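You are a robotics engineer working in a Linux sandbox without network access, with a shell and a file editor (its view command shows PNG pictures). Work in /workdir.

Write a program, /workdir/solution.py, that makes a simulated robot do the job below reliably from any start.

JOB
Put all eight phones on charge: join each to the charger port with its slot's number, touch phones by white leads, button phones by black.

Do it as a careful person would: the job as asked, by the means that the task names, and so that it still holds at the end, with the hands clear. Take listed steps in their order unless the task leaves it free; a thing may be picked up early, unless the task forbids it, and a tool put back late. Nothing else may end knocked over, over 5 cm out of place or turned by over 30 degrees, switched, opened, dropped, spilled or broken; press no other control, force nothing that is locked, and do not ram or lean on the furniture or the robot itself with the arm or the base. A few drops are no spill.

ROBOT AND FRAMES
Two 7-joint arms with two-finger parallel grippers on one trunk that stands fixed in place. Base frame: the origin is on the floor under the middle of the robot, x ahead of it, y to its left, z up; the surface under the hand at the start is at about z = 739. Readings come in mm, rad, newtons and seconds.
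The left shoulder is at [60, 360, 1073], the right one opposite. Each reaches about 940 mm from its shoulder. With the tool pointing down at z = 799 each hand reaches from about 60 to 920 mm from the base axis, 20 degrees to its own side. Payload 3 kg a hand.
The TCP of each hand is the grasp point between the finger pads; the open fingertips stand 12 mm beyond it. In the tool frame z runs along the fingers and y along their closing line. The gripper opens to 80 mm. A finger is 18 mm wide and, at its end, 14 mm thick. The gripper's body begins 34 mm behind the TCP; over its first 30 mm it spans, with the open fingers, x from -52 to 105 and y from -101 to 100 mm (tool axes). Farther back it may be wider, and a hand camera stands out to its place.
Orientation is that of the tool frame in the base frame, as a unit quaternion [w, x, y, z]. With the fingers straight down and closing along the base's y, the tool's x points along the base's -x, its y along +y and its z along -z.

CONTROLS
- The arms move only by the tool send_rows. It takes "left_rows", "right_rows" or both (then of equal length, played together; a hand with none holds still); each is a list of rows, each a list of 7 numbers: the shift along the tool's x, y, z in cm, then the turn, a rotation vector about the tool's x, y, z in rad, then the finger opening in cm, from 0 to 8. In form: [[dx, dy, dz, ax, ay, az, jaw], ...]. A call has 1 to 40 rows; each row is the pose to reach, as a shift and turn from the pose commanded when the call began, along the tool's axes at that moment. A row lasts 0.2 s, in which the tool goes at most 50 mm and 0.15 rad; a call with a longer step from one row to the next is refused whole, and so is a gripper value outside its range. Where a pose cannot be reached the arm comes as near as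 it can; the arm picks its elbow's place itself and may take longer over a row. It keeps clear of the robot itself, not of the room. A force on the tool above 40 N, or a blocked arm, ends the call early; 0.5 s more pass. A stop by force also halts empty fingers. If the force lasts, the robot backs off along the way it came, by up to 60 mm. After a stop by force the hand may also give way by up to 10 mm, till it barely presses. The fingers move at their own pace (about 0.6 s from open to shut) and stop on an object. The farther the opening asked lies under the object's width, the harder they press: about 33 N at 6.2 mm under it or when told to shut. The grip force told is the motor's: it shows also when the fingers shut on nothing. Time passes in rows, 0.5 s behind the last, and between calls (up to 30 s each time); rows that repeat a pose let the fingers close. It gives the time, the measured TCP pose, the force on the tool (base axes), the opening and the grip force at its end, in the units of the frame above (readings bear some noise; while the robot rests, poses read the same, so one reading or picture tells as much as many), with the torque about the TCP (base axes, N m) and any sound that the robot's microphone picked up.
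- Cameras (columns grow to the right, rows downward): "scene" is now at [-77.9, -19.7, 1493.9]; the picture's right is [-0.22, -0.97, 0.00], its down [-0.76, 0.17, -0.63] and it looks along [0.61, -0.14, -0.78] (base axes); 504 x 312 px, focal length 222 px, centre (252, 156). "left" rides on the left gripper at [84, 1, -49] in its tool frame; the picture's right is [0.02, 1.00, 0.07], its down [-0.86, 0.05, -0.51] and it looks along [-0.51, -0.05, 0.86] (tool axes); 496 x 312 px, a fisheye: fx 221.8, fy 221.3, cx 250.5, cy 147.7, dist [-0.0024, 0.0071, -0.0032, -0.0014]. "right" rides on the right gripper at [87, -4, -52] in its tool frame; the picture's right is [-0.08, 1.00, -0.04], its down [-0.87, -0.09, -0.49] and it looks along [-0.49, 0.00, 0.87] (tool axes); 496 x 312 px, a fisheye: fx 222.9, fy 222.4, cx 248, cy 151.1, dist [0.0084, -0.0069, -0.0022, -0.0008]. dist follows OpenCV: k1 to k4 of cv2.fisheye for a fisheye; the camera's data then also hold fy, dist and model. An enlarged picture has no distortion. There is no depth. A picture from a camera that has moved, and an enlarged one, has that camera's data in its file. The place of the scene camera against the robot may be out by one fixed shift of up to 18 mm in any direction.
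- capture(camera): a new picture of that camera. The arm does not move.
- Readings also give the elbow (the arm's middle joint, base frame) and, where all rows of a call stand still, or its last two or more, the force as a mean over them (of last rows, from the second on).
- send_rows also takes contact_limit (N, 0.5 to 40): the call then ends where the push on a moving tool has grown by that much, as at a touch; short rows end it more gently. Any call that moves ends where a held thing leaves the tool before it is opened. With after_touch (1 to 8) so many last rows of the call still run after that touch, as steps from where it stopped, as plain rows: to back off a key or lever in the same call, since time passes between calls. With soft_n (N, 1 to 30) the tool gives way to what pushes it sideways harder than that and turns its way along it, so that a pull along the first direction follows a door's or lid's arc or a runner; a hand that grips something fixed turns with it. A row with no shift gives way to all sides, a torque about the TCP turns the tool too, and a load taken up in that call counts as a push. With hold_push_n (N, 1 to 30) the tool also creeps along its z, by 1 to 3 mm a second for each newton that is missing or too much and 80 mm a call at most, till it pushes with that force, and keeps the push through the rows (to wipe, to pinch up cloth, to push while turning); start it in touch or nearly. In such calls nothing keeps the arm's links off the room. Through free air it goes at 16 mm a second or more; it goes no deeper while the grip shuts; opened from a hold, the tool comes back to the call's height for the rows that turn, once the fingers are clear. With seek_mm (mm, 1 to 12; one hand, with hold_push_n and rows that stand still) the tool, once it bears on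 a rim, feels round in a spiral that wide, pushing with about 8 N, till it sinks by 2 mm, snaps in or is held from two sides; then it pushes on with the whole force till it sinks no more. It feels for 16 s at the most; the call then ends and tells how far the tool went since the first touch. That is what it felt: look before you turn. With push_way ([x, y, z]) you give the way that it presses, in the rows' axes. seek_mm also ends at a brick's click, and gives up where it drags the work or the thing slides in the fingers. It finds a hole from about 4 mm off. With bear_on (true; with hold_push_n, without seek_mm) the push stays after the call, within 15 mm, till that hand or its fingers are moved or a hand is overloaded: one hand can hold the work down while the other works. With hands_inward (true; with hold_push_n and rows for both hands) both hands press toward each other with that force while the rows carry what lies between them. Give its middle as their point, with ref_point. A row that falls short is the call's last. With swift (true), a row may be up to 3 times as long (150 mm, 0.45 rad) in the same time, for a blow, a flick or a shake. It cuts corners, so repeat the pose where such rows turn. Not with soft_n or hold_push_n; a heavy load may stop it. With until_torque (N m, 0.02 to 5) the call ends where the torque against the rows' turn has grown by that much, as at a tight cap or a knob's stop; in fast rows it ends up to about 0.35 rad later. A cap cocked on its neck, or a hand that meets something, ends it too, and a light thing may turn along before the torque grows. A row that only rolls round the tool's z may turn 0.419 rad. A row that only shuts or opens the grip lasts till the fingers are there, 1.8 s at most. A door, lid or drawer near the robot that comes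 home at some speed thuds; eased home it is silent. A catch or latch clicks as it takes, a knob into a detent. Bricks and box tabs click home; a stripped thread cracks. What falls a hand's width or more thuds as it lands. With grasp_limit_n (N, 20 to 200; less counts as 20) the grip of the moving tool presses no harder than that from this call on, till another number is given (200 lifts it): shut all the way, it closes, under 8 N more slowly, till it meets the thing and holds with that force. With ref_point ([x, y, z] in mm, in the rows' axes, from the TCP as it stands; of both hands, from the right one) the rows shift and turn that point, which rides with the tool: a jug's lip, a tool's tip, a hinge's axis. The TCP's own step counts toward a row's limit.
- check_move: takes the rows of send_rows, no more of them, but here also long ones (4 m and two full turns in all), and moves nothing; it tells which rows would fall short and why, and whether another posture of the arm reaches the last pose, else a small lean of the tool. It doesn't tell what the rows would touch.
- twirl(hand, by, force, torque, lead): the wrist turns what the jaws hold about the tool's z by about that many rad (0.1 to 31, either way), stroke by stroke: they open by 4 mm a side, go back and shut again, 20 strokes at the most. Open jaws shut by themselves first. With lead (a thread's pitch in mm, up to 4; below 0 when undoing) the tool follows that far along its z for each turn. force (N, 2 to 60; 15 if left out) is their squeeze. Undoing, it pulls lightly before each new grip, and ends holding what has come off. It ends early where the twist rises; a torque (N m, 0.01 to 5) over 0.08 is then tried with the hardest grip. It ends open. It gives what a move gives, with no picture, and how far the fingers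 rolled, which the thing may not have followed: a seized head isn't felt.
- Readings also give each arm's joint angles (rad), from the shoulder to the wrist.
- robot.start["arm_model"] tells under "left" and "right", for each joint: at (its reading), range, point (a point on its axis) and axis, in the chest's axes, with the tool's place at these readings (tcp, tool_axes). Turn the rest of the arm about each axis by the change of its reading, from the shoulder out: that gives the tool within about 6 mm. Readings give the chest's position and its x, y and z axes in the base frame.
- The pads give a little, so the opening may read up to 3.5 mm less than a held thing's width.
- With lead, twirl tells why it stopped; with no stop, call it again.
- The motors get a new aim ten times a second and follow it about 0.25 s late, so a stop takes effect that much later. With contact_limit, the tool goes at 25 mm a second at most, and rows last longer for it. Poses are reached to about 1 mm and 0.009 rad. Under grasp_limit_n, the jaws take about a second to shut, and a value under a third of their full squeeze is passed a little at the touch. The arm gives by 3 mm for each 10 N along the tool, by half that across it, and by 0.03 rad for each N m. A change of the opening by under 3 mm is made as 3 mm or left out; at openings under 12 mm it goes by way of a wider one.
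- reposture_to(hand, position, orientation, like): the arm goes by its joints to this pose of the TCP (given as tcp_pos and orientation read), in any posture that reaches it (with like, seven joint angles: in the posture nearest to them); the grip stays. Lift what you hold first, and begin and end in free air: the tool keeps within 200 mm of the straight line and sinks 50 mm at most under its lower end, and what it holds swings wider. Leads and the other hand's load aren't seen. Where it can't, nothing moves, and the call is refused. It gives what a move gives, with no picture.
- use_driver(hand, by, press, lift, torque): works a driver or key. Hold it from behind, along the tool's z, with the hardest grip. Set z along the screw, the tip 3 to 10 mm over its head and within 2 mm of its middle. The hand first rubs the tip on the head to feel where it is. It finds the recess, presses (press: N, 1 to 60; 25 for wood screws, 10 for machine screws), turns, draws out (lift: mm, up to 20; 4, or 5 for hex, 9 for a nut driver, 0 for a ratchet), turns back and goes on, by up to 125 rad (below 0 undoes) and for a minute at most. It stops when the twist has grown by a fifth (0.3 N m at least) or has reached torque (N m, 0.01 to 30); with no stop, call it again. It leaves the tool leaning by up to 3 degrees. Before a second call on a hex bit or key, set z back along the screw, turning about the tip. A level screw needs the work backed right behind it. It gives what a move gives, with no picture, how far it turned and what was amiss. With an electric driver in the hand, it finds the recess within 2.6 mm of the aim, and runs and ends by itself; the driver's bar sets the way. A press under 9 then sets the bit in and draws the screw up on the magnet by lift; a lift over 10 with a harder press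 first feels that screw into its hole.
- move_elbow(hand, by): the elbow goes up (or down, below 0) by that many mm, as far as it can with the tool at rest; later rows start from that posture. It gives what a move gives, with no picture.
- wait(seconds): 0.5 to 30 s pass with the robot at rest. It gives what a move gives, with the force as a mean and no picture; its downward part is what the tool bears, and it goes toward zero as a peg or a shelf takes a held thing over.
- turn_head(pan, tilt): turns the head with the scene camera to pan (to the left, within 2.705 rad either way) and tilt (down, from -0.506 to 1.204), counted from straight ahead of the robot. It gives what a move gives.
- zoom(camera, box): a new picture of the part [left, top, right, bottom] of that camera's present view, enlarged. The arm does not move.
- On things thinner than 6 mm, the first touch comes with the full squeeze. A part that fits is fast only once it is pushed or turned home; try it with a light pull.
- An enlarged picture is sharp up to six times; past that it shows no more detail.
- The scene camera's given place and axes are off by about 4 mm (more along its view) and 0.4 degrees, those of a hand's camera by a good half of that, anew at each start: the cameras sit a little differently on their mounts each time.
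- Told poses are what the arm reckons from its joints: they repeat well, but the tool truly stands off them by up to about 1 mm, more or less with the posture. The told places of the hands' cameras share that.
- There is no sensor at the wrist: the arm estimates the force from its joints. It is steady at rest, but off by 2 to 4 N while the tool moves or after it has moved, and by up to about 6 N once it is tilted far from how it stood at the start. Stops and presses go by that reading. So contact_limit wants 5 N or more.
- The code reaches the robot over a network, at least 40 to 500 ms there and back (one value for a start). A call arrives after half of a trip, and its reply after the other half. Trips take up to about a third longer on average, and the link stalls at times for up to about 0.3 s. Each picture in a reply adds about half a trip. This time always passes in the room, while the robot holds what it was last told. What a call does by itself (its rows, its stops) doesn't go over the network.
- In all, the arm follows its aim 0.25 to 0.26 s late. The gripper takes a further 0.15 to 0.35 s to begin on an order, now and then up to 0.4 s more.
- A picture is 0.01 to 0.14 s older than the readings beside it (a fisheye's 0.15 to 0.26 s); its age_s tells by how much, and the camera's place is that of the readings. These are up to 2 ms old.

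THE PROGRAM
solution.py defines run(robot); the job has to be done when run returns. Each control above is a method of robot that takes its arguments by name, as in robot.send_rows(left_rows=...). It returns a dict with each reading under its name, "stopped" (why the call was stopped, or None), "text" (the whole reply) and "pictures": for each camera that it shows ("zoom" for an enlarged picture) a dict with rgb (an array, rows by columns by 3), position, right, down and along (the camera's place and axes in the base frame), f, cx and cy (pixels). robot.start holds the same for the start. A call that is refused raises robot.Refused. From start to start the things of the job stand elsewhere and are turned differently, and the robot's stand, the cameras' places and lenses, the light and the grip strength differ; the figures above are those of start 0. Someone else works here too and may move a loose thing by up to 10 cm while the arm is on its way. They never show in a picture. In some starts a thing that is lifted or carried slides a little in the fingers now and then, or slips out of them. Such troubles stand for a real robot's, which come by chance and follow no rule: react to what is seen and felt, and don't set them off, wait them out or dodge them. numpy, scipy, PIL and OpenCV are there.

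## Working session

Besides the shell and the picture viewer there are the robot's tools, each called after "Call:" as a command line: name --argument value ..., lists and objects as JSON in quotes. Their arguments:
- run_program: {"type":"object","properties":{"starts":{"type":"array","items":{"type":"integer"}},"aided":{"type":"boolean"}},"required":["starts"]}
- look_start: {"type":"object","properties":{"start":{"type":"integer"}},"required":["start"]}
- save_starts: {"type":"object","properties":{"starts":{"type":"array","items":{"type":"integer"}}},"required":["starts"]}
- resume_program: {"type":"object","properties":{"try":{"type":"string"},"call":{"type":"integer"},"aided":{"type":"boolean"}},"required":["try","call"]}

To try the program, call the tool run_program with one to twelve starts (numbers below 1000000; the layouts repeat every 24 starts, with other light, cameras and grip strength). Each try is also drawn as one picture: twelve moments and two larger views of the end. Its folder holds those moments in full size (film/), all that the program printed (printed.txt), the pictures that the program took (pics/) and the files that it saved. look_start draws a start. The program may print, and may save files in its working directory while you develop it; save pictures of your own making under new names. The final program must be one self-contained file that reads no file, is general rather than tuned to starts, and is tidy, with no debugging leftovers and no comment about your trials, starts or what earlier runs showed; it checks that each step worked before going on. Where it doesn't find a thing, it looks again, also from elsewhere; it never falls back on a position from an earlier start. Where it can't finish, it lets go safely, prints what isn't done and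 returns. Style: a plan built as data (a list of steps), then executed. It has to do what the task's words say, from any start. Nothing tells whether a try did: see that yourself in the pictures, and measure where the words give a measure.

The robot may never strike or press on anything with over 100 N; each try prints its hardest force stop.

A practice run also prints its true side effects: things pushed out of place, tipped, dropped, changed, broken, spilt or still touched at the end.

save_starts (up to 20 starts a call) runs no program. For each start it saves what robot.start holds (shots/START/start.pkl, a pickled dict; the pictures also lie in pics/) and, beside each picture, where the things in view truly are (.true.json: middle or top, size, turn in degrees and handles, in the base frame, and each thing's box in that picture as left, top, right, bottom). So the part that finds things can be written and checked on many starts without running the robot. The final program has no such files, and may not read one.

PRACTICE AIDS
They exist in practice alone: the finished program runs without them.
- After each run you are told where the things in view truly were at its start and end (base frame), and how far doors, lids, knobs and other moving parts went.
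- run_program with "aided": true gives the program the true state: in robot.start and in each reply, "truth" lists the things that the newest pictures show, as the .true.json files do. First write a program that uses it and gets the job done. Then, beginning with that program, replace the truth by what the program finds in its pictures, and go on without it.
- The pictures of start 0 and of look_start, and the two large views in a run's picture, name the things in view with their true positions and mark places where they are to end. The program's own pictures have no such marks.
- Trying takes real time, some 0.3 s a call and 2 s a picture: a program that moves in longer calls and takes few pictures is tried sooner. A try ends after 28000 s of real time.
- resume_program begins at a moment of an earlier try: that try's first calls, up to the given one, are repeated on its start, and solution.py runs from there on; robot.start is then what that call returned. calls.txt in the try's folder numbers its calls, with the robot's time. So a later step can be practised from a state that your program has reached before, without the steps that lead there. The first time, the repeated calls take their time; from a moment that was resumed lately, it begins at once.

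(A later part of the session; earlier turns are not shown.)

```bash
cd /workdir && cat parts/70_handle.py
```

```text
# ---------------------------------------------------------------- seeing a plug

def outermost(width, thick, radius, way):
    """The point of a rounded cross-section that lies farthest in a direction."""
    return np.sign(way) * vec(0, width / 2 - radius, thick / 2 - radius) + radius * way


def plug_edges(kind, eyes, whole=True):
    """The outlines (n, m, 2, 3) of a plug, or of its front, from the eyes (n, 3), all in its own frame."""
    toward = unit(eyes * (0, 1, 1))
    aside = np.cross(toward, EX)
    body, pin = (kind.width, kind.thick, BODY_ROUND), (kind.pin_width, kind.pin_thick, kind.pin_round)
    tip = np.subtract(pin, kind.pin_round * vec(1, 1, 0.5))
    tip_ridge = outermost(*tip, toward) * np.sign(kind.pin - eyes[:, :1]) + kind.pin * EX
    front_ridge = np.where(eyes[:, :1] > 0, outermost(*pin, toward), outermost(*body, toward))
    back_ridge = outermost(*body, toward) - BODY_ROUND * toward - BODY * EX
    edges = []
    for way in (aside, -aside):
        side, pin_side = outermost(*body, way), outermost(*pin, way)
        edges += [(side - near * EX, side - far * EX)
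                  for near, far in ((1, 4), (4, 7), (7, 12), (12, 17), (17, 22))[:5 if whole else 2]]
        edges += [(pin_side + x * EX, pin_side + (x + 0.33 * kind.pin) * EX) for x in kind.pin * vec(0.22, 0.55)]
        edges += [(tip_ridge, outermost(*tip, way) + kind.pin * EX),
                  (front_ridge, np.where(eyes[:, :1] > 0, pin_side, side))]
        edges += [(back_ridge, side - BODY_ROUND * way - BODY * EX),
                  (2.65 * way - (BODY + 2) * EX, 2.3 * way - (BODY + SLEEVE - 1) * EX)] * whole
    return np.moveaxis(np.array(edges), 2, 0)


def fit_plug(views, kind, pose, limits, front_only=()):
    """The plug's pose near a given one, and how well it shows; some views may show its front only.

    The limits are shifts along its axes and turns about them, counted at the middle of its body.
    """
    def poses(values):
        axes = pose[1] @ turn(values[:, 3:] * (0, 1, 1)) @ turn(values[:, 3:] * (1, 0, 0))
        return pose[0] + (values[:, :3] - BODY / 2 * EX) @ pose[1].T + BODY / 2 * axes[..., 0], axes

    def outline(view, values):
        places, axes = poses(values)
        eyes = ((view.place - places)[:, None] @ axes)[:, 0]
        edges = plug_edges(kind, eyes, view not in front_only)
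        return places[:, None, None] + edges @ np.swapaxes(axes, 1, 2)[:, None]

    values, score = fit_outline(views, outline, limits, limits[:2].max())
    found = tuple(part[0] for part in poses(values[None]))
    note("fit", views[0].picture["call"], kind.width, score, values[:3], np.degrees(values[3:]))  # dev
    keep(f"fit{views[0].picture['call']}" if pose[1][2, 0] < -0.8 else f"lie{kind.width:.0f}_{views[0].picture['call']}", (*views, kind.width, found, pose, limits))  # dev
    return found, score


def recognise(views, plug, *stages):
    """The lying plug that the views show near a supposed one, fitted within ever closer limits, and how well."""
    fits = []
    for kind in (CHARGER_PLUG, PHONE_PLUGS[plug.colour]):
        place, axes = plug.pose
        for limits in stages:
            (place, axes), score = fit_plug(views, kind, (vec(*place[:2], 6.5), axes), limits)
        yaw, pitch, roll = Rotation.from_matrix(axes).as_euler("ZYX")
        fits.append((Plug(kind, plug.colour, place, yaw, plug.likeness, pitch, roll), score))
    best = max(fits, key=lambda fit: fit[1])[0]; note("identify" if len(stages) == 1 else "lies", plug.colour, plug.kind.width, plug.likeness, "is", best.kind.width, *[f[1] for f in fits], best.place, np.degrees([best.yaw, best.pitch, best.roll]))  # dev
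    return max(fits, key=lambda fit: fit[1] + 0.005 * (fit[0].kind is plug.kind))


def look_closer(arm, plug, above):
    """The plug as it shows from two places above it."""
    forward, aside = (unit(axis * (1, 1, 0)) for axis in above[1].T[:2])
    shifts = [-55 * forward + 25 * aside, -55 * forward - 25 * aside, 45 * aside, -45 * aside, 45 * forward]
    views = []
    for pose in next((pair for pair in ([shifted(above, shift), above] for shift in shifts)
                      if arm.can_follow(pair, 12)), [above]):
        if not arm.follow([pose], jaw=70):
            raise Setback("the hand met something above the plug")
        views.append(arm.look(plug.at(-9), 36))
    plug, score = recognise(views, plug, vec(7, 6, 3.3, 1.57, 0.2, 0.15), vec(2, 2, 3.3, 1.57, 0.25, 0.06))
    if score < 0.3:
        raise Setback("the plug is not where it was")
    return plug


# ---------------------------------------------------------------- taking hold of a lead

PADS_GIVE = 0.5
# Turn and lift of a hand that takes a plug by its front and leaves the rest of it to the other hand.
FLAT_STANCES = [(0, -0.1), (np.pi, 0), (0, 0.25), (np.pi, -0.25), (0, 0.45)]
EDGE_STANCES = [(0, -0.3), (0, -0.1)]


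def finger_drop(tool):
    """How far the fingers reach under the TCP."""
    return 12 * abs(tool[2, 2]) + 9 * abs(tool[2, 0])


@dataclass
class Hold:
    """A place to take a lead, so far behind the root of a plug's pin; yaw is the way toward its tip."""
    plug: Plug
    behind: float
    centre: np.ndarray
    yaw: float
    skew: float
    lift: float
    jaw: float

    def tool(self, turned, lift):
        return attitude(self.yaw + self.skew + turned, lift)

    def pose(self, centre=None, turned=0.0):
        tool = self.tool(turned, self.lift)
        centre = self.centre if centre is None else centre
        return vec(*(centre - 5 * tool[:, 2])[:2], finger_drop(tool)), tool

    @property
    def opening(self):
        return [raised(self.pose(), 100), self.pose()]

    def litter(self, chart):
        """How much of any lead lies where the fingers come down."""
        return chart.littered(self.centre, self.yaw + self.skew, (-10, 11), (self.jaw / 2 - 1, self.jaw / 2 + 15))


def front_holds(chart, plug, obstacles):
    holds = [Hold(plug, 5 * abs(lift) - 2.5, plug.at(2.5 - 5 * abs(lift)), plug.yaw, skew, lift, plug.kind.width + 9)
             for skew, lift in (EDGE_STANCES if plug.on_edge else FLAT_STANCES)]
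    note("front", plug.kind.width, plug.place, np.degrees(plug.yaw), [(h.litter(chart), round(hand_gap(h.pose(), obstacles))) for h in holds])  # dev
    return [hold for hold in holds if hold.litter(chart) < 10 and hand_gap(hold.pose(), obstacles) > 7]


def any_holds(chart, plug, obstacles):
    """The places on a plug and its cord where the hand has room, each with its drawback."""
    cord = chart.cord(plug)[4:]
    grips = [Hold(plug, 11, plug.at(-11), plug.yaw, 0, 0, plug.kind.width + 9)]
    for i in range(4, 62, 2):
        if chart.read(chart.clutter, cord[i - 2:i + 3]).min() > 0.5:
            grips += [Hold(plug, BODY + SLEEVE + 4 * i, cord[i], bearing(cord[i - 2] - cord[i + 2]), skew, 0,
                           17 + 22 * abs(np.tan(skew))) for skew in span(1, 0.25)]
    holds = []
    for grip in grips:
        litter = grip.litter(chart)
        for lift in (0, 0.25, -0.25, -0.45) if litter < (130 if grip.behind < BODY else 10) else ():
            holds += [(grip.behind + 100 * (grip.behind > BODY) + 2 * grip.jaw + 2 * litter + 100 * abs(lift),
                       replace(grip, skew=grip.skew + flip, lift=lift)) for flip in (0, np.pi)]
    return [(drawback, hold) for drawback, hold in holds if hand_gap(hold.pose(), obstacles) > 7]


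def check_grip(arm, kind=None):
    """Make sure that the fingers hold a plug of that kind, or else any part of a lead."""
    least, most = (kind.thick - 1.8, np.hypot(kind.width, kind.thick)) if kind else (1, 19)
    if not least < arm.opening < most:
        raise Setback("the fingers do not hold what they should")


def close_on(arm, kind=None):
    arm.glide(jaw=0, rest=2)
    note("closed", arm.name, kind and kind.width, arm.opening, arm.reading("finger_force"), arm.force)  # dev
    check_grip(arm, kind)


def reach_and_close(arm, poses, kind, play):
    """Go along the poses and shut the fingers on a plug, or else draw back."""
    arm.glide(jaw=kind.width + play, rest=3)
    try:
        if not arm.follow(poses[1:], pace=5, contact_limit=10):
            raise Setback("the fingers met something on their way to the plug")
        close_on(arm, kind)
    except Setback:
        arm.glide(jaw=kind.width + play, rest=2)
        arm.follow(poses[-2::-1])
        raise


def take_hold(arm, hold, kind=None):
    """From above a hold, feel the way down to the bench and shut the fingers; returns how high they stand."""
    if hold.behind < BODY:
        plug = hold.plug = look_closer(arm, hold.plug, raised(hold.pose(), 70))
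        hold.centre, hold.yaw, hold.jaw = plug.at(-hold.behind), plug.yaw, plug.kind.width + 9
        if kind not in (None, plug.kind):
            raise Setback("the plug is of another kind")
    pose = hold.pose()
    if arm.follow([raised(pose, 30)], jaw=hold.jaw, rest=1) and arm.follow([raised(pose, 12)], pace=10):
        arm.follow([raised(pose, -6)], pace=1.0, contact_limit=6)
    rise = arm.measured()[0][2] - pose[0][2] + (0.7 if hold.behind < BODY else 0.3)
    note("touch", rise, arm.force)  # dev
    if rise > 6.5:
        raise Setback("the fingers met something above the bench")
    arm.follow([raised(pose, rise)])
    close_on(arm, kind)
    return rise


def carry(arm, stops, kind=None):
    """Take what the fingers hold through poses or postures."""
    for stop in stops:
        if isinstance(stop, tuple):
            arrived = arm.follow([stop])
        else:
            arrived = arm.swing(stop) or not arm.reply["stopped"] and arm.follow([arm.linkage.pose(stop)])
        if not arrived:
            raise Setback("the hand was stopped with the lead")
        if np.linalg.norm(arm.force) > 9: note("FORCE", arm.force)  # dev
        check_grip(arm, kind)


def release(arm):
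    """Open the fingers, then spread them so that no cord stays on their pads, and draw them up."""
    arm.glide(jaw=min(max(arm.opening + 10, 20), 80), rest=2)
    arm.glide(arm.position + 10 * EZ)
    room = gap(placed(HAND[:16], arm.position, arm.tool), HAND[:16, 3], FIXTURES)
    arm.glide(jaw=np.clip(10 + 2 * room, arm.jaw, 80), rest=3)
    arm.glide(vec(*arm.position[:2], max(arm.position[2], 112)), pace=30)


def put_down(arm, places):
    """Take the lead by some places to a spot on the bench and let go of it, or else where the hand is."""
    note("PUT DOWN", arm.name, arm.opening, places[-1])  # dev
    in_front = vec(min(arm.position[0], -70), arm.position[1], max(arm.position[2], 150))
    try:
        arm.other.park()
        for turned in (0, 0.8, -0.8, 1.6, -1.6):
            tool = turn(EZ * turned) @ plumb(arm.tool)
            low = places[-1] + 38 * EZ, tool
            chain = arm.onward([(in_front, plumb(arm.tool)), *((place, tool) for place in places[:-1])],
                               [raised(low, 70), low])
            if chain:
                return carry(arm, [*chain, low])
    finally:
        release(arm)


# ---------------------------------------------------------------- from hand to hand

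SLANT = 0.6   # of the right hand's fingers against the plug, so that its cord passes the gripper
IN_HAND = turn(EY * SLANT) @ vec(-2, 0, 25), turn(EY * SLANT) @ np.column_stack([EZ, -EY, EX])


def meetings(place):
    """Poses in which a plug can pass from the left hand to the right, with its cord hanging between them."""
    between = turn(EX * (np.pi / 2 - SLANT) / 2) @ np.column_stack([-EZ, EX, -EY])
    return [(place + ahead * EX, turn(EY * tilt) @ between) for tilt in (0.9, 1.15, 0.65, -0.7) for ahead in (0, 25)]


def drawn_back(pose):
    return shifted(pose, -70 * pose[1][:, 2])


def taking(meeting):
    """The right hand's way to a plug that is held out: square to its face, which keeps the cord behind the fingers."""
    pose = holding(meeting, IN_HAND)
    return [shifted(pose, 60 * meeting[1][:, 2]), pose]


def roll_in_grip(plug, opening):
    """How a plug is rolled between the fingers: mostly flat or on edge, but it may jam by its corners."""
    kind, rolls = plug.kind, np.radians(span(90, 3))
    across = np.column_stack([0 * rolls, np.cos(rolls), np.sin(rolls)])
    widths = 2 * np.sum(outermost(kind.width, kind.thick, BODY_ROUND, across) * across, 1)
    doubts = (((widths - PADS_GIVE - opening) / 0.4) ** 2 + (np.sin(rolls - plug.roll) / 0.3) ** 2
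              + 4 * (np.abs(np.sin(2 * rolls)) > 0.01))
    return 0.0 if kind.pin_round else rolls[doubts.argmin()]


def held_pose(plug, tool_pose, roll=0.0):
    """The pose in the tool frame that a lying plug takes when the fingers shut on it."""
    place, axes = relative(plug.pose, tool_pose)
    along = unit(axes[:, 0] * (1, 0, 1))
    squared = np.column_stack([along, EY, np.cross(along, EY)])
    return place * (1, 0, 1), squared @ turn(EX * roll)


def offers(hold, held, start, place):
    """Ways for the left hand from a hold, by a start, to a meeting; each with the plug's pose there."""
    tool = hold.tool(0, 0)
    for meeting in meetings(place):
        sides = [holding((meeting[0], meeting[1] @ turn(EX * roll)), held) for roll in (0, np.pi)]
        offer = max(sides, key=lambda pose: pose[1][:, 2] @ (meeting[1][:, 2] - 0.5 * EZ))
        taker = [ball(*sphere) for sphere in zip(placed(HAND, *holding(meeting, IN_HAND)), HAND[:, 3])]
        least = wrapped(bearing(plumb(offer[1])[:, 0]) - bearing(tool[:, 0]))
        for turned in (least, least - np.copysign(2 * np.pi, least)) if hand_gap(offer, taker[16:]) > 5 else ():
            through = [(start + share * (meeting[0] - start), turn(EZ * share * turned) @ tool)
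                       for share in np.linspace(0, 1, 4)]
            yield Way(hold.opening, through, [offer, drawn_back(offer)]), meeting


def hold_out(arm, hold, start, place):
    """From above a plug, take it by its front and hold it out at a meeting; returns its pose there."""
    kind = hold.plug.kind
    take_hold(arm, hold, kind)
    held = held_pose(hold.plug, arm.measured(), roll_in_grip(hold.plug, arm.opening))
    if roll_in_grip(hold.plug, arm.opening): note("ROLLED", np.degrees(roll_in_grip(hold.plug, arm.opening)))  # dev
    carry(arm, hold.opening[:1], kind)
    for way, meeting in offers(hold, held, start, place):
        chain = arm.onward(way.through, way.ending)
        if chain and len(arm.other.postures(taking(meeting))):
            carry(arm, chain, kind)
            note("offered", meeting[0], arm.opening, arm.joints)  # dev
            return meeting
    raise Setback("the hands can't meet")


def take_over(arm, kind, meeting, way_on):
    """Take the plug from the other hand; returns the postures that lead to the ending of its way on."""
    giver, opening = arm.other, taking(meeting)
    chain = begin(arm, Way(opening, [(meeting[0], plumb(opening[0][1])), *way_on.through], way_on.ending))
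    reach_and_close(arm, opening, kind, 14)
    giver.glide(jaw=giver.opening + 10, rest=2)
    giver.follow([drawn_back((giver.position, giver.tool))])
    giver.park()
    return chain


# ---------------------------------------------------------------- plugging in

UPRIGHT = np.column_stack([-EZ, -EY, -EX])
PROBES = [(0, 0), (0, 0), (1.3, 0), (-1.3, 0), (0, 1.2), (0, -1.2), (2.6, 0), (-2.6, 0)]
HOVER = 7.0


def poised(mouth, kind, held, depth=0.0):
    """The tool's pose that has the plug upright with its tip that deep in the mouth."""
    roll = np.arctan2(held[1][1, 2], -held[1][1, 1]) if kind.pin_round else 0
    return holding((mouth + (kind.pin - depth) * EZ, UPRIGHT @ turn(EX * roll)), held)


def way_in(mouth, kind):
    """The right hand's last poses, down to the seat."""
    stops = [(-25, 30, 95), (-18, 3, 45), (-18, 3, 14)] if kind is CHARGER_PLUG else [(-25, 0, 60), (-5, 0, 15)]
    return [shifted(poised(mouth, kind, IN_HAND), stop) for stop in [*stops, -kind.pin * EZ]]


def watch(arm, mouth):
    """Put the left hand where its camera sees a mouth from the side."""
    for azimuth in (1.4, 1.5, 1.25):
        toward = -np.cos(0.45) * heading(azimuth) - np.sin(0.45) * EZ
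        across = unit(np.cross(toward, EZ))
        upright = np.column_stack([across, np.cross(toward, across), toward])
        stands = [holding((mouth - distance * toward, upright @ turn(EZ * roll)), (arm.lens_place, arm.lens_axes))
                  for distance in (320, 400) for roll in np.pi + vec(0, 0.8, -0.8, 1.6, -1.6)]
        for stand in stands:
            if arm.travel(arm.postures([stand], WITH_CORDS + [row + ball(0 * EZ, 25) for row in arm.other.bulk()])):
                note("watch", azimuth, stand[0], arm.joints)  # dev
                return
    raise Setback("the left hand can't watch the plug go in")


class Insertion:
    """The right hand seats the plug that it holds, guided by the cameras of both hands."""

    def __init__(self, arm, kind, mouth):
        self.arm, self.kind, self.mouth = arm, kind, mouth
        self.held = IN_HAND
        self.camera_errors = np.zeros((2, 3))

    @property
    def tip(self):
        place, axes = nested(self.arm.measured(), self.held)
        return place + self.kind.pin * axes[:, 0]

    @property
    def sunk(self):
        return self.mouth[2] - self.tip[2]

    def poise(self, depth, aside=(0, 0), pace=2):
        self.arm.follow([poised(self.mouth + vec(*aside, 0), self.kind, self.held, depth)], pace=pace)

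    def sight(self, reach):
        """See how the plug stands to the mouth, and take that as the way it is held."""
        views = [arm.look((self.mouth + self.tip) / 2 + 12 * EZ, 33) for arm in (self.arm, self.arm.other)]
        for view, error, most in zip(views, self.camera_errors, (1.3, 2.8)):
            if self.sunk < -4:
                found, score = find_rim(view, self.mouth, self.kind.rim, most, most)
                ray = unit(self.mouth - view.place)
                miss = np.cross(ray, np.cross(found - self.mouth, ray))
                error[:] = miss if score > 0.45 and np.linalg.norm(miss) < most else error
                note("  mouth", miss, score)  # dev
            view.place = view.place - error
        limits = reach * vec(1, 0.5, 1, 0.12 * (self.arm.opening > self.kind.width), 0.03, 0.015)
        pose, score = fit_plug(views, self.kind, nested(self.arm.measured(), self.held), limits, views[1:])
        if score > 0.3:
            self.held = relative(pose, self.arm.measured())

    def push_on(self, most, travel):
        """Push down step by step till the force reads that much; True once the plug snaps home."""
        arm = self.arm
        for _ in range(int(travel / 2.5)):
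            if "snap" in arm.heard or arm.force[2] > most or not arm.glide(arm.position - 2.5 * EZ, pace=1.5):
                break
            note("  push", self.sunk, arm.force, arm.opening)  # dev
        return "snap" in arm.heard

    def rock(self):
        """Tip a jammed plug a little each way, till it slips on; True if it snaps home."""
        arm, sunk = self.arm, self.sunk
        position, tool = arm.position, arm.tool
        pivot = self.tip + position - arm.measured()[0]
        for axis in (EY, -EY, EX, -EX, 0 * EZ):
            tilt = turn(0.045 * axis)
            arm.follow([(pivot + tilt @ (position - pivot), tilt @ tool)], rest=1)
            note("  rock", axis, self.sunk, arm.force)  # dev
            if "snap" in arm.heard or self.sunk > sunk + 1.5:
                break
        return "snap" in arm.heard

    def sweep(self):
        """Skim the tip over the port, to push aside a cord that lies across it."""
        for depth, aside in ((-14, (-22, 12)), (-0.7, (-22, 12)), (-0.7, (6, 2.5))):
            self.poise(depth, aside, pace=5)

    def probe(self, aside):
        """Lower the plug and push, harder once it has entered; True if it snaps home."""
        arm, pin = self.arm, self.kind.pin
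        self.poise(-1.9, aside)
        aim = 2 * vec(*aside) - (self.tip - self.mouth)[:2]
        self.poise(-1.3, aim)
        unloaded = arm.force[2]
        self.poise(5, aim, pace=1.5)
        note("  probe", aside, self.sunk, arm.force - unloaded * EZ, self.tip - self.mouth)  # dev
        snapped = self.push_on(unloaded + 13, pin + 10) or self.sunk > 1.2 and (
            self.push_on(unloaded + 18, pin + 5) or self.rock() or self.push_on(unloaded + 23, pin))
        if snapped: note("SEATED", self.kind.width, aside, self.sunk, arm.force[2] - unloaded, self.tip - self.mouth)  # dev
        arm.glide(vec(*arm.position[:2], arm.measured()[0][2]), pace=4)
        return snapped

    def loosen(self):
        """Open the fingers just clear of the plug, away from its neighbour."""
        arm = self.arm
        arm.glide(arm.position + 0.7 * EY, jaw=max(arm.opening + 3.3, 12.2), rest=2)

    def press_home(self):
        """Press on the back of a plug that stands part of the way in."""
        arm = self.arm
        note("PRESS HOME", self.sunk)  # dev
        above = self.tip + (self.kind.pin + BODY + 2) * EZ - arm.tool @ vec(9, 0, 12)
        self.loosen()
        arm.glide(vec(*arm.position[:2], above[2]), above, pace=5)
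        arm.glide(jaw=6.2, rest=3)
        snapped = self.push_on(arm.force[2] + 29, self.kind.pin + 14)
        arm.glide(above, pace=5)
        return snapped

    def seat(self):
        """From in front of the mouth, bring the plug in; True if it snaps home."""
        arm, pin = self.arm, self.kind.pin
        arm.heard = ""
        self.sight(7)
        if self.kind is CHARGER_PLUG:
            self.poise(-HOVER, (-18, 2.5), pace=6)
        self.poise(-HOVER, (0, 2.5 * (self.kind is CHARGER_PLUG)), pace=6)
        for aside in PROBES:
            self.sight(2.5)
            if self.kind is CHARGER_PLUG:
                self.sweep()
            if self.probe(aside):
                return True
            self.sight(5)
            note("  no snap, sunk", self.sunk)  # dev
            if self.sunk > max(pin / 2, 3.5):
                return self.press_home()
            arm.glide(arm.position + (HOVER + self.sunk) * EZ, pace=2)
            if self.tip[2] > arm.position[2] - finger_drop(arm.tool) - 0.6 * pin:
                break
        return False

    def let_go(self):
        """Draw the fingers off the plug and straighten the hand on the way up."""
        arm = self.arm
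        self.loosen()
        position, tool = arm.position, arm.tool
        arm.glide(position + vec(-20, 0, 2), pace=8)
        keep(f"after{CALLS[0]}", (arm.other.look(self.mouth + 40 * EZ, 110),))  # dev
        arm.follow([(position + shift, turn(EY * angle) @ tool)
                    for shift, angle in (((-32, 8, 47), 0.1), ((-48, 20, 130), 0.4))])


def pull_out(arm, port, way_on):
    """Draw a plug out of its port; returns the postures that lead to the ending of its way on."""
    *approach, seat = way_in(port, CHARGER_PLUG)
    opening = [*approach[:2], shifted(seat, (-5, 1.2, 22)), shifted(seat, (0, 1.2, 0))]
    chain = begin(arm, Way(opening, [(vec(-70, port[1], HANGING), plumb(seat[1])), *way_on.through], way_on.ending))
    note("UNPLUG")  # dev
    reach_and_close(arm, opening, CHARGER_PLUG, 3.5)
    arm.follow([seat, raised(seat, 22)], pace=2)
    carry(arm, opening[1::-1], CHARGER_PLUG)
    return chain


def plug_in(arm, kind, chain, mouth):
    """Carry the plug in the right hand to a mouth and seat it there."""
    approach = way_in(mouth, kind)[:-1]
    carry(arm, [*chain, *approach], kind)
    insertion, seated = Insertion(arm, kind, mouth), False
    try:
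        watch(arm.other, mouth)
        seated = insertion.seat()
    finally:
        if seated or arm.jaw:
            insertion.let_go()
        else:
            arm.follow(approach[::-1])
    if not seated:
        raise Setback("the plug does not go in")
```

```bash
cd /workdir && cat dev/lib.py dev/end.py dev/lg.py dev/ch.py dev/mk.py dev/x_anew.py dev/sum.py; ls; ls tries | tail -15; ls tries/023_start12 | head -30
```

```text
import glob,sys,json,os,time,pickle
for _f in sorted(glob.glob('/workdir/parts/*.py')): exec(compile(open(_f).read(),_f,'exec'))
sys.path.insert(0,'/workdir/dev')
from tri import load
from mont import mont
np.set_printoptions(precision=2,suppress=True,linewidth=170)
def save(img,name='a'): cv2.imwrite(f'/workdir/pics/{name}.png',np.clip(img,0,255).astype(np.uint8)[:,:,::-1])
def tile(ims,cols):
    H=max(i.shape[0] for i in ims);W=max(i.shape[1] for i in ims);rows=-(-len(ims)//cols)
    o=np.zeros((rows*(H+2),cols*(W+2),3),np.float32)
    for k,i in enumerate(ims): o[k//cols*(H+2):k//cols*(H+2)+i.shape[0],k%cols*(W+2):k%cols*(W+2)+i.shape[1]]=i
    return o
def picof(run,call):
    calls=[l.split() for l in open(f'{run}/calls.txt')]
    z=[int(c[0]) for c in calls if len(c)>3 and c[3]=='zoom']
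    files=sorted(glob.glob(f'{run}/pics/*_zoom.png'),key=lambda f:int(os.path.basename(f).split('_')[0]))
    z=z[len(z)-len(files):]
    return load(files[z.index(call)][:-4])
def px(p,s=1): return (int(round((519-p[1])*s)),int(round((329-p[0])*s)))
def draw(chart,plugs=(),lines=(),layer=None):
    im=np.ascontiguousarray(np.clip((chart.image if layer is None else np.dstack([layer]*3))[::-1,::-1],0,255).astype(np.uint8))
    for l in lines:
        for p in l: cv2.circle(im,px(p),1,(0,255,255),-1)
    for p in plugs:
        c=(255,0,0) if p.kind is CHARGER_PLUG else (0,255,0)
        cv2.line(im,px(p.at(-24)),px(p.at(0)),c,1);cv2.circle(im,px(p.at(p.kind.pin)),2,c,-1)
        cv2.putText(im,f'{p.likeness:.2f}',px(p.place+vec(12,20,0)),0,.4,c,1)
    return im
def charts(s,r='012'):
    run=f'runs/{r}_start{s}';d=pickle.load(open(run+'/frames.pkl','rb'))
    return {n:Chart([View(picof(run,k),d[n][0],d[n][1]) for k in d[n][2]]) for n in d}
KINDS={16:CHARGER_PLUG,12:PHONE_PLUGS['white'],10:PHONE_PLUGS['black'],9.5:PHONE_PLUGS['black'],12.4:PHONE_PLUGS['white']}
def asview(d):
    v=View.__new__(View); v.__dict__.update(d); v.blurred={}; return v
def overlay(v,edges,s=1,col=(0,255,0)):
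    im=cv2.resize(np.ascontiguousarray(v.picture['rgb']),None,fx=s,fy=s,interpolation=cv2.INTER_CUBIC)
    for a,b in (v.pixels(edges)+.5)*s-.5: cv2.line(im,tuple(int(x*16) for x in a),tuple(int(x*16) for x in b),col,1,cv2.LINE_AA,4)
    return im
def fits(run):
    for f in sorted(glob.glob(run+'/fit*.pkl'),key=lambda f:int(f.split('fit')[-1][:-4])):
        d,w,pose=pickle.load(open(f,'rb'))[:3]; yield asview(d),KINDS[w],pose
class Mock:
    class Refused(Exception): pass
    def __init__(s,n):
        s.start=pickle.load(open(f'/workdir/shots/{n}/start.pkl','rb')); s.state=dict(s.start); s.n=0
        s.link={h:Linkage(s.start['arm_model'][h],vec(*s.start['chest position']),BASE) for h in ('left','right')}
    def put(s,h,q):
        p,T=[a[0] for a in s.link[h].forward(np.array(q)[None])[:2]]
        s.state=dict(s.state,**{h+'_joint angles':list(q),h+'_tcp_pos':p,h+'_orientation':np.roll(Rotation.from_matrix(T).as_quat(),1)},stopped=None,text=''); s.n+=1; return s.state
    def reposture_to(s,hand,position,orientation,like): return s.put(hand,like)
    def send_rows(s,**k):
        h='left' if 'left_rows' in k else 'right'; q=np.array(s.state[h+'_joint angles'])[None]; p,T=[a[0] for a in s.link[h].forward(q)[:2]]; ok=True
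        for r in np.array(k[h+'_rows']): q,g=s.link[h].inverse(q,p+T@r[:3]*10,T@turn(r[3:6]),5); ok&=g[0]
        r=s.put(h,q[0]); r['text']='' if ok else 'out of reach'; return r
def mock(n):
    r=Mock(n); L,R=Arm(r,'left'),Arm(r,'right'); L.other,R.other=R,L
    d=pickle.load(open(f'/workdir/runs/012_start{n}/frames.pkl','rb'))
    for a in (L,R): a.set_frame(d[a.name][0]); a.swing(PARKED)
    return L,R
def trace(run):
    out=[];f=open(f'/workdir/runs/{run}/trace.pkl','rb')
    while True:
        try: out.append(pickle.load(f))
        except EOFError: return out
def state(run,call):
    import re
    n=max(k for k in (int(re.findall(r'state(\d+)',f)[0]) for f in glob.glob(f'/workdir/runs/{run}/state*.pkl')) if k<=call)
    return pickle.load(open(f'/workdir/runs/{run}/state{n}.pkl','rb'))
def mock_at(run,call):
    st=state(run,call); r=Mock.__new__(Mock); r.start=st['start']
    for p in r.start['pictures'].values(): p['rgb']=np.zeros(p['rgb'],np.uint8)
    r.n=0; r.link={h:Linkage(r.start['arm_model'][h],vec(*r.start['chest position']),BASE) for h in ('left','right')}
    r.state=[t[3] for t in trace(run) if t[0]<=call and 'left_tcp_pos' in t[3]][-1]
    job=Job(r); job.__dict__.update(st['job'])
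    for a in job.arms: a.__dict__.update(st['arms'][a.name]); a.reply=r.state; a.set_frame(a.frame)
    return job
Mock.check_move=lambda s,**k: {'text':'all'}
KINDS[12.5]=PHONE_PLUGS['white']
def plug_over(v,kind,pose,s=1):
    e=plug_edges(kind,((v.place-pose[0])@pose[1])[None])[0]@pose[1].T+pose[0]; return overlay(v,e,s)
def oldfits(run):
    for f in sorted(glob.glob(f'/workdir/runs/{run}/fit*.pkl'),key=lambda f:int(f.split('fit')[-1][:-4])):
        d,w,found,pose,lim=pickle.load(open(f,'rb')); yield asview(d),KINDS[w],found,pose,lim
import re
def pk(run,name,call):
    n=max(k for k in (int(re.findall(name+r'(\d+)',f)[0]) for f in glob.glob(f'/workdir/runs/{run}/{name}*.pkl')) if k<=call)
    return n,[asview(t) if isinstance(t,dict) else t for t in pickle.load(open(f'/workdir/runs/{run}/{name}{n}.pkl','rb'))]
def crop(im,v,point,r,size=240,s=1,g=0.7):
    c=(v.pixels(point)+.5)*s-.5; k=size/(2*r*v.scale(point)*s)
    return 255*(cv2.warpAffine(im,np.array([[k,0,size/2-k*c[0]],[0,k,size/2-k*c[1]]]),(size,size),flags=cv2.INTER_LINEAR)/255.)**g
def label(im,t):
    im=np.ascontiguousarray(im.clip(0,255).astype(np.uint8)); cv2.putText(im,t,(3,13),0,.45,(255,255,0),1); return im
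def plug_over(v,kind,pose,s=1,whole=True):
    e=plug_edges(kind,((v.place-pose[0])@pose[1])[None],whole)[0]@pose[1].T+pose[0]; return overlay(v,e,s)
_Z={}
def zoomat(run,call):
    if run not in _Z:
        z=[t[0] for t in trace(run) if t[1]=='zoom']
        files=sorted(glob.glob(f'/workdir/runs/{run}/pics/*_zoom.png'),key=lambda f:int(os.path.basename(f).split('_')[0]))
        _Z[run]=dict(zip(z,files)),{t[0]:t[2]['camera'] for t in trace(run) if t[1]=='zoom'}
    p=load(_Z[run][0][call][:-4]); p['call']=call; a=state(run,call)['arms'][_Z[run][1][call]]
    return View(p,a['frame'],a['mount_error'])
def chartat(run,call): return Chart([zoomat(run,c) for c in range(call-4,call+1)])
"""end.py RUN [starts]: last pictures"""
exec(open('/workdir/dev/lib.py').read())
ims=[]
for d in sorted(glob.glob(f'/workdir/runs/{sys.argv[1]}_start*'),key=lambda f:int(f.split('start')[-1])):
    s=d.split('start')[-1]
    if sys.argv[2:] and s not in sys.argv[2:]: continue
    f=sorted(glob.glob(d+'/pics/*_zoom.png'),key=lambda f:int(os.path.basename(f).split('_')[0]))[-1]
    ims.append(label(cv2.resize(cv2.imread(f)[...,::-1],(450,362),interpolation=cv2.INTER_AREA),s))
save(tile(ims,min(3,len(ims)) if len(ims)!=4 else 2))
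"""lg.py RUN START FROM TO [regex]: the log, compact"""
import sys,re
run,s,a,b=sys.argv[1:5]; pat=sys.argv[5] if sys.argv[5:] else '^(?!fit|partners|plans)'
for l in open(f'/workdir/runs/{run}_start{s}/log.txt'):
    m=re.match(r'\[(\d+) (\d+)s\] +(.*)',l)
    if m and int(a)<=int(m.group(1))<=int(b) and re.search(pat,m.group(3)):
        x=re.sub(r'(-?\d{2,})\.\d*',lambda k:str(round(float(k.group(0)))),m.group(3)); x=re.sub(r'([1-9]\.\d)\d',r'\1',x)
        print(m.group(1),re.sub(r' +',' ',x).replace('[ ','[').replace(' ]',']')[:200])
"""ch.py RUN COLS SCALE start:call ...: the latest charts up to these calls"""
import sys,glob,cv2,numpy as np
run,cols,sc=sys.argv[1],int(sys.argv[2]),float(sys.argv[3]); ims=[]
for a in sys.argv[4:]:
    s,cs=a.split(':')
    for c in cs.split(','):
        f=[f for f in sorted(glob.glob(f'/workdir/runs/{run}_start{s}/chart*.png'),key=lambda f:f[-8:]) if int(f[-8:-4])<=int(c)][-1]
        im=cv2.imread(f); left=f[-9]!='R'
        im=im[10:540,50:600] if left else im[10:540,440:990]
        im=cv2.resize((255*(im/255.)**0.7).astype(np.uint8),None,fx=sc,fy=sc,interpolation=cv2.INTER_AREA); cv2.putText(im,f'{s}:{int(f[-8:-4])}',(4,14),0,.5,(0,255,255),1); ims.append(im)
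H,W=ims[0].shape[:2]; o=np.zeros((-(-len(ims)//cols)*(H+2),cols*(W+2),3),np.uint8)
for k,i in enumerate(ims): o[k//cols*(H+2):k//cols*(H+2)+H,k%cols*(W+2):k%cols*(W+2)+W]=i
cv2.imwrite('/workdir/pics/a.png',o)
"""mk.py [run call] [extra.py]: builds solution.py, with the state for a resume"""
import sys,glob,base64,re
a=sys.argv[1:]
src=''.join(open(f).read() for f in sorted(glob.glob('/workdir/parts/*.py')))
if a and a[-1].endswith('.py'): src+='\n'+open(a.pop()).read()
if a:
    run,call=a[0],int(a[1])
    n=max(k for k in (int(re.findall(r'state(\d+)',f)[0]) for f in glob.glob(f'/workdir/runs/{run}/state*.pkl')) if k<=call)
    src=src.replace('RESUME = None',f'RESUME = ({call}, {base64.b64encode(open(f"/workdir/runs/{run}/state{n}.pkl","rb").read())!r})')
    print('state',n)
compile(src,'solution.py','exec')
open('/workdir/solution.py','w').write(src)
_fe = Job.free_end
def _free_end(self, number):
    if number in (7, 3) and number not in self.__dict__.setdefault("faked", []) and self.robot.start["head pan, tilt"][0] > -0.15:
        self.faked.append(number); return None, None
    return _fe(self, number)
Job.free_end = _free_end
"""sum.py RUN [starts]: one compact line of events for each try"""
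import sys,glob,re
CODES={"free end":"END","met something above the b":"MET","do not hold":"HOLD","not where":"GONE","another kind":"KIND","was stopped":"STOP","not go in":"NOGO","not snap":"NOSNAP","has room":"ROOM","laid ready":"READY","to be seen":"NONE"}
for f in sorted(glob.glob(f'/workdir/runs/{sys.argv[1]}_start*/log.txt'),key=lambda f:int(re.findall(r'start(\d+)',f)[0])):
    s=re.findall(r'start(\d+)',f)[0]
    if sys.argv[2:] and s not in sys.argv[2:]: continue
    out=[];probes=0;cur=None;seen={}
    for l in open(f):
        m=re.match(r'\[(\d+) (\d+)s\] +(.*)',l)
        if not m: continue
        c,t,x=m.groups(); w=x.split()
        if x.startswith('STEP connect'):
            if w[2]!=cur: out.append(f'#{w[2]}@{c}'); seen={}
            cur=w[2]
        elif w[0]=='rock':
            if out[-1]!='r': out.append('r')
        elif w[0]=='probe': probes+=1
        elif w[0]=='SEATED': out.append(('C' if w[1]=='16' else 'P')+(str(probes) if probes>1 else '')); probes=0
        elif w[0]=='move_lead': out.append('m' if w[3]=='16' else 's')
        elif w[0]=='SETBACK': out.append(f'!{c}:'+next((v for k,v in CODES.items() if k in x),' '.join(w[1:]).replace('the ','')[:20])); probes=0
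        elif w[0] in('UNPLUG','PRESS','REFUSED','CANNOT','STOPPED','SHORT','FORCE','PULLED','MOVED','EMPTY','HEARD','ROLLED'):
            if w[0] in seen: out[seen[w[0]]]=out[seen[w[0]]].rstrip('+')+'+'
            else: seen[w[0]]=len(out); out.append(f'{w[0]}@{c}')
    print(s,f'({t}s):',re.sub(r'\b([ms]) (?=[ms]\b)',r'\1',' '.join(out)))
dev
parts
parts_017
parts_018
parts_019
parts_021
parts_022
parts_023
pics
runs
shots
solution.py
start0ls: cannot access 'tries': No such file or directory
ls: cannot access 'tries/023_start12': No such file or directory
```

```bash
cd /workdir && python dev/end.py 023
```

```text
(no output)
```

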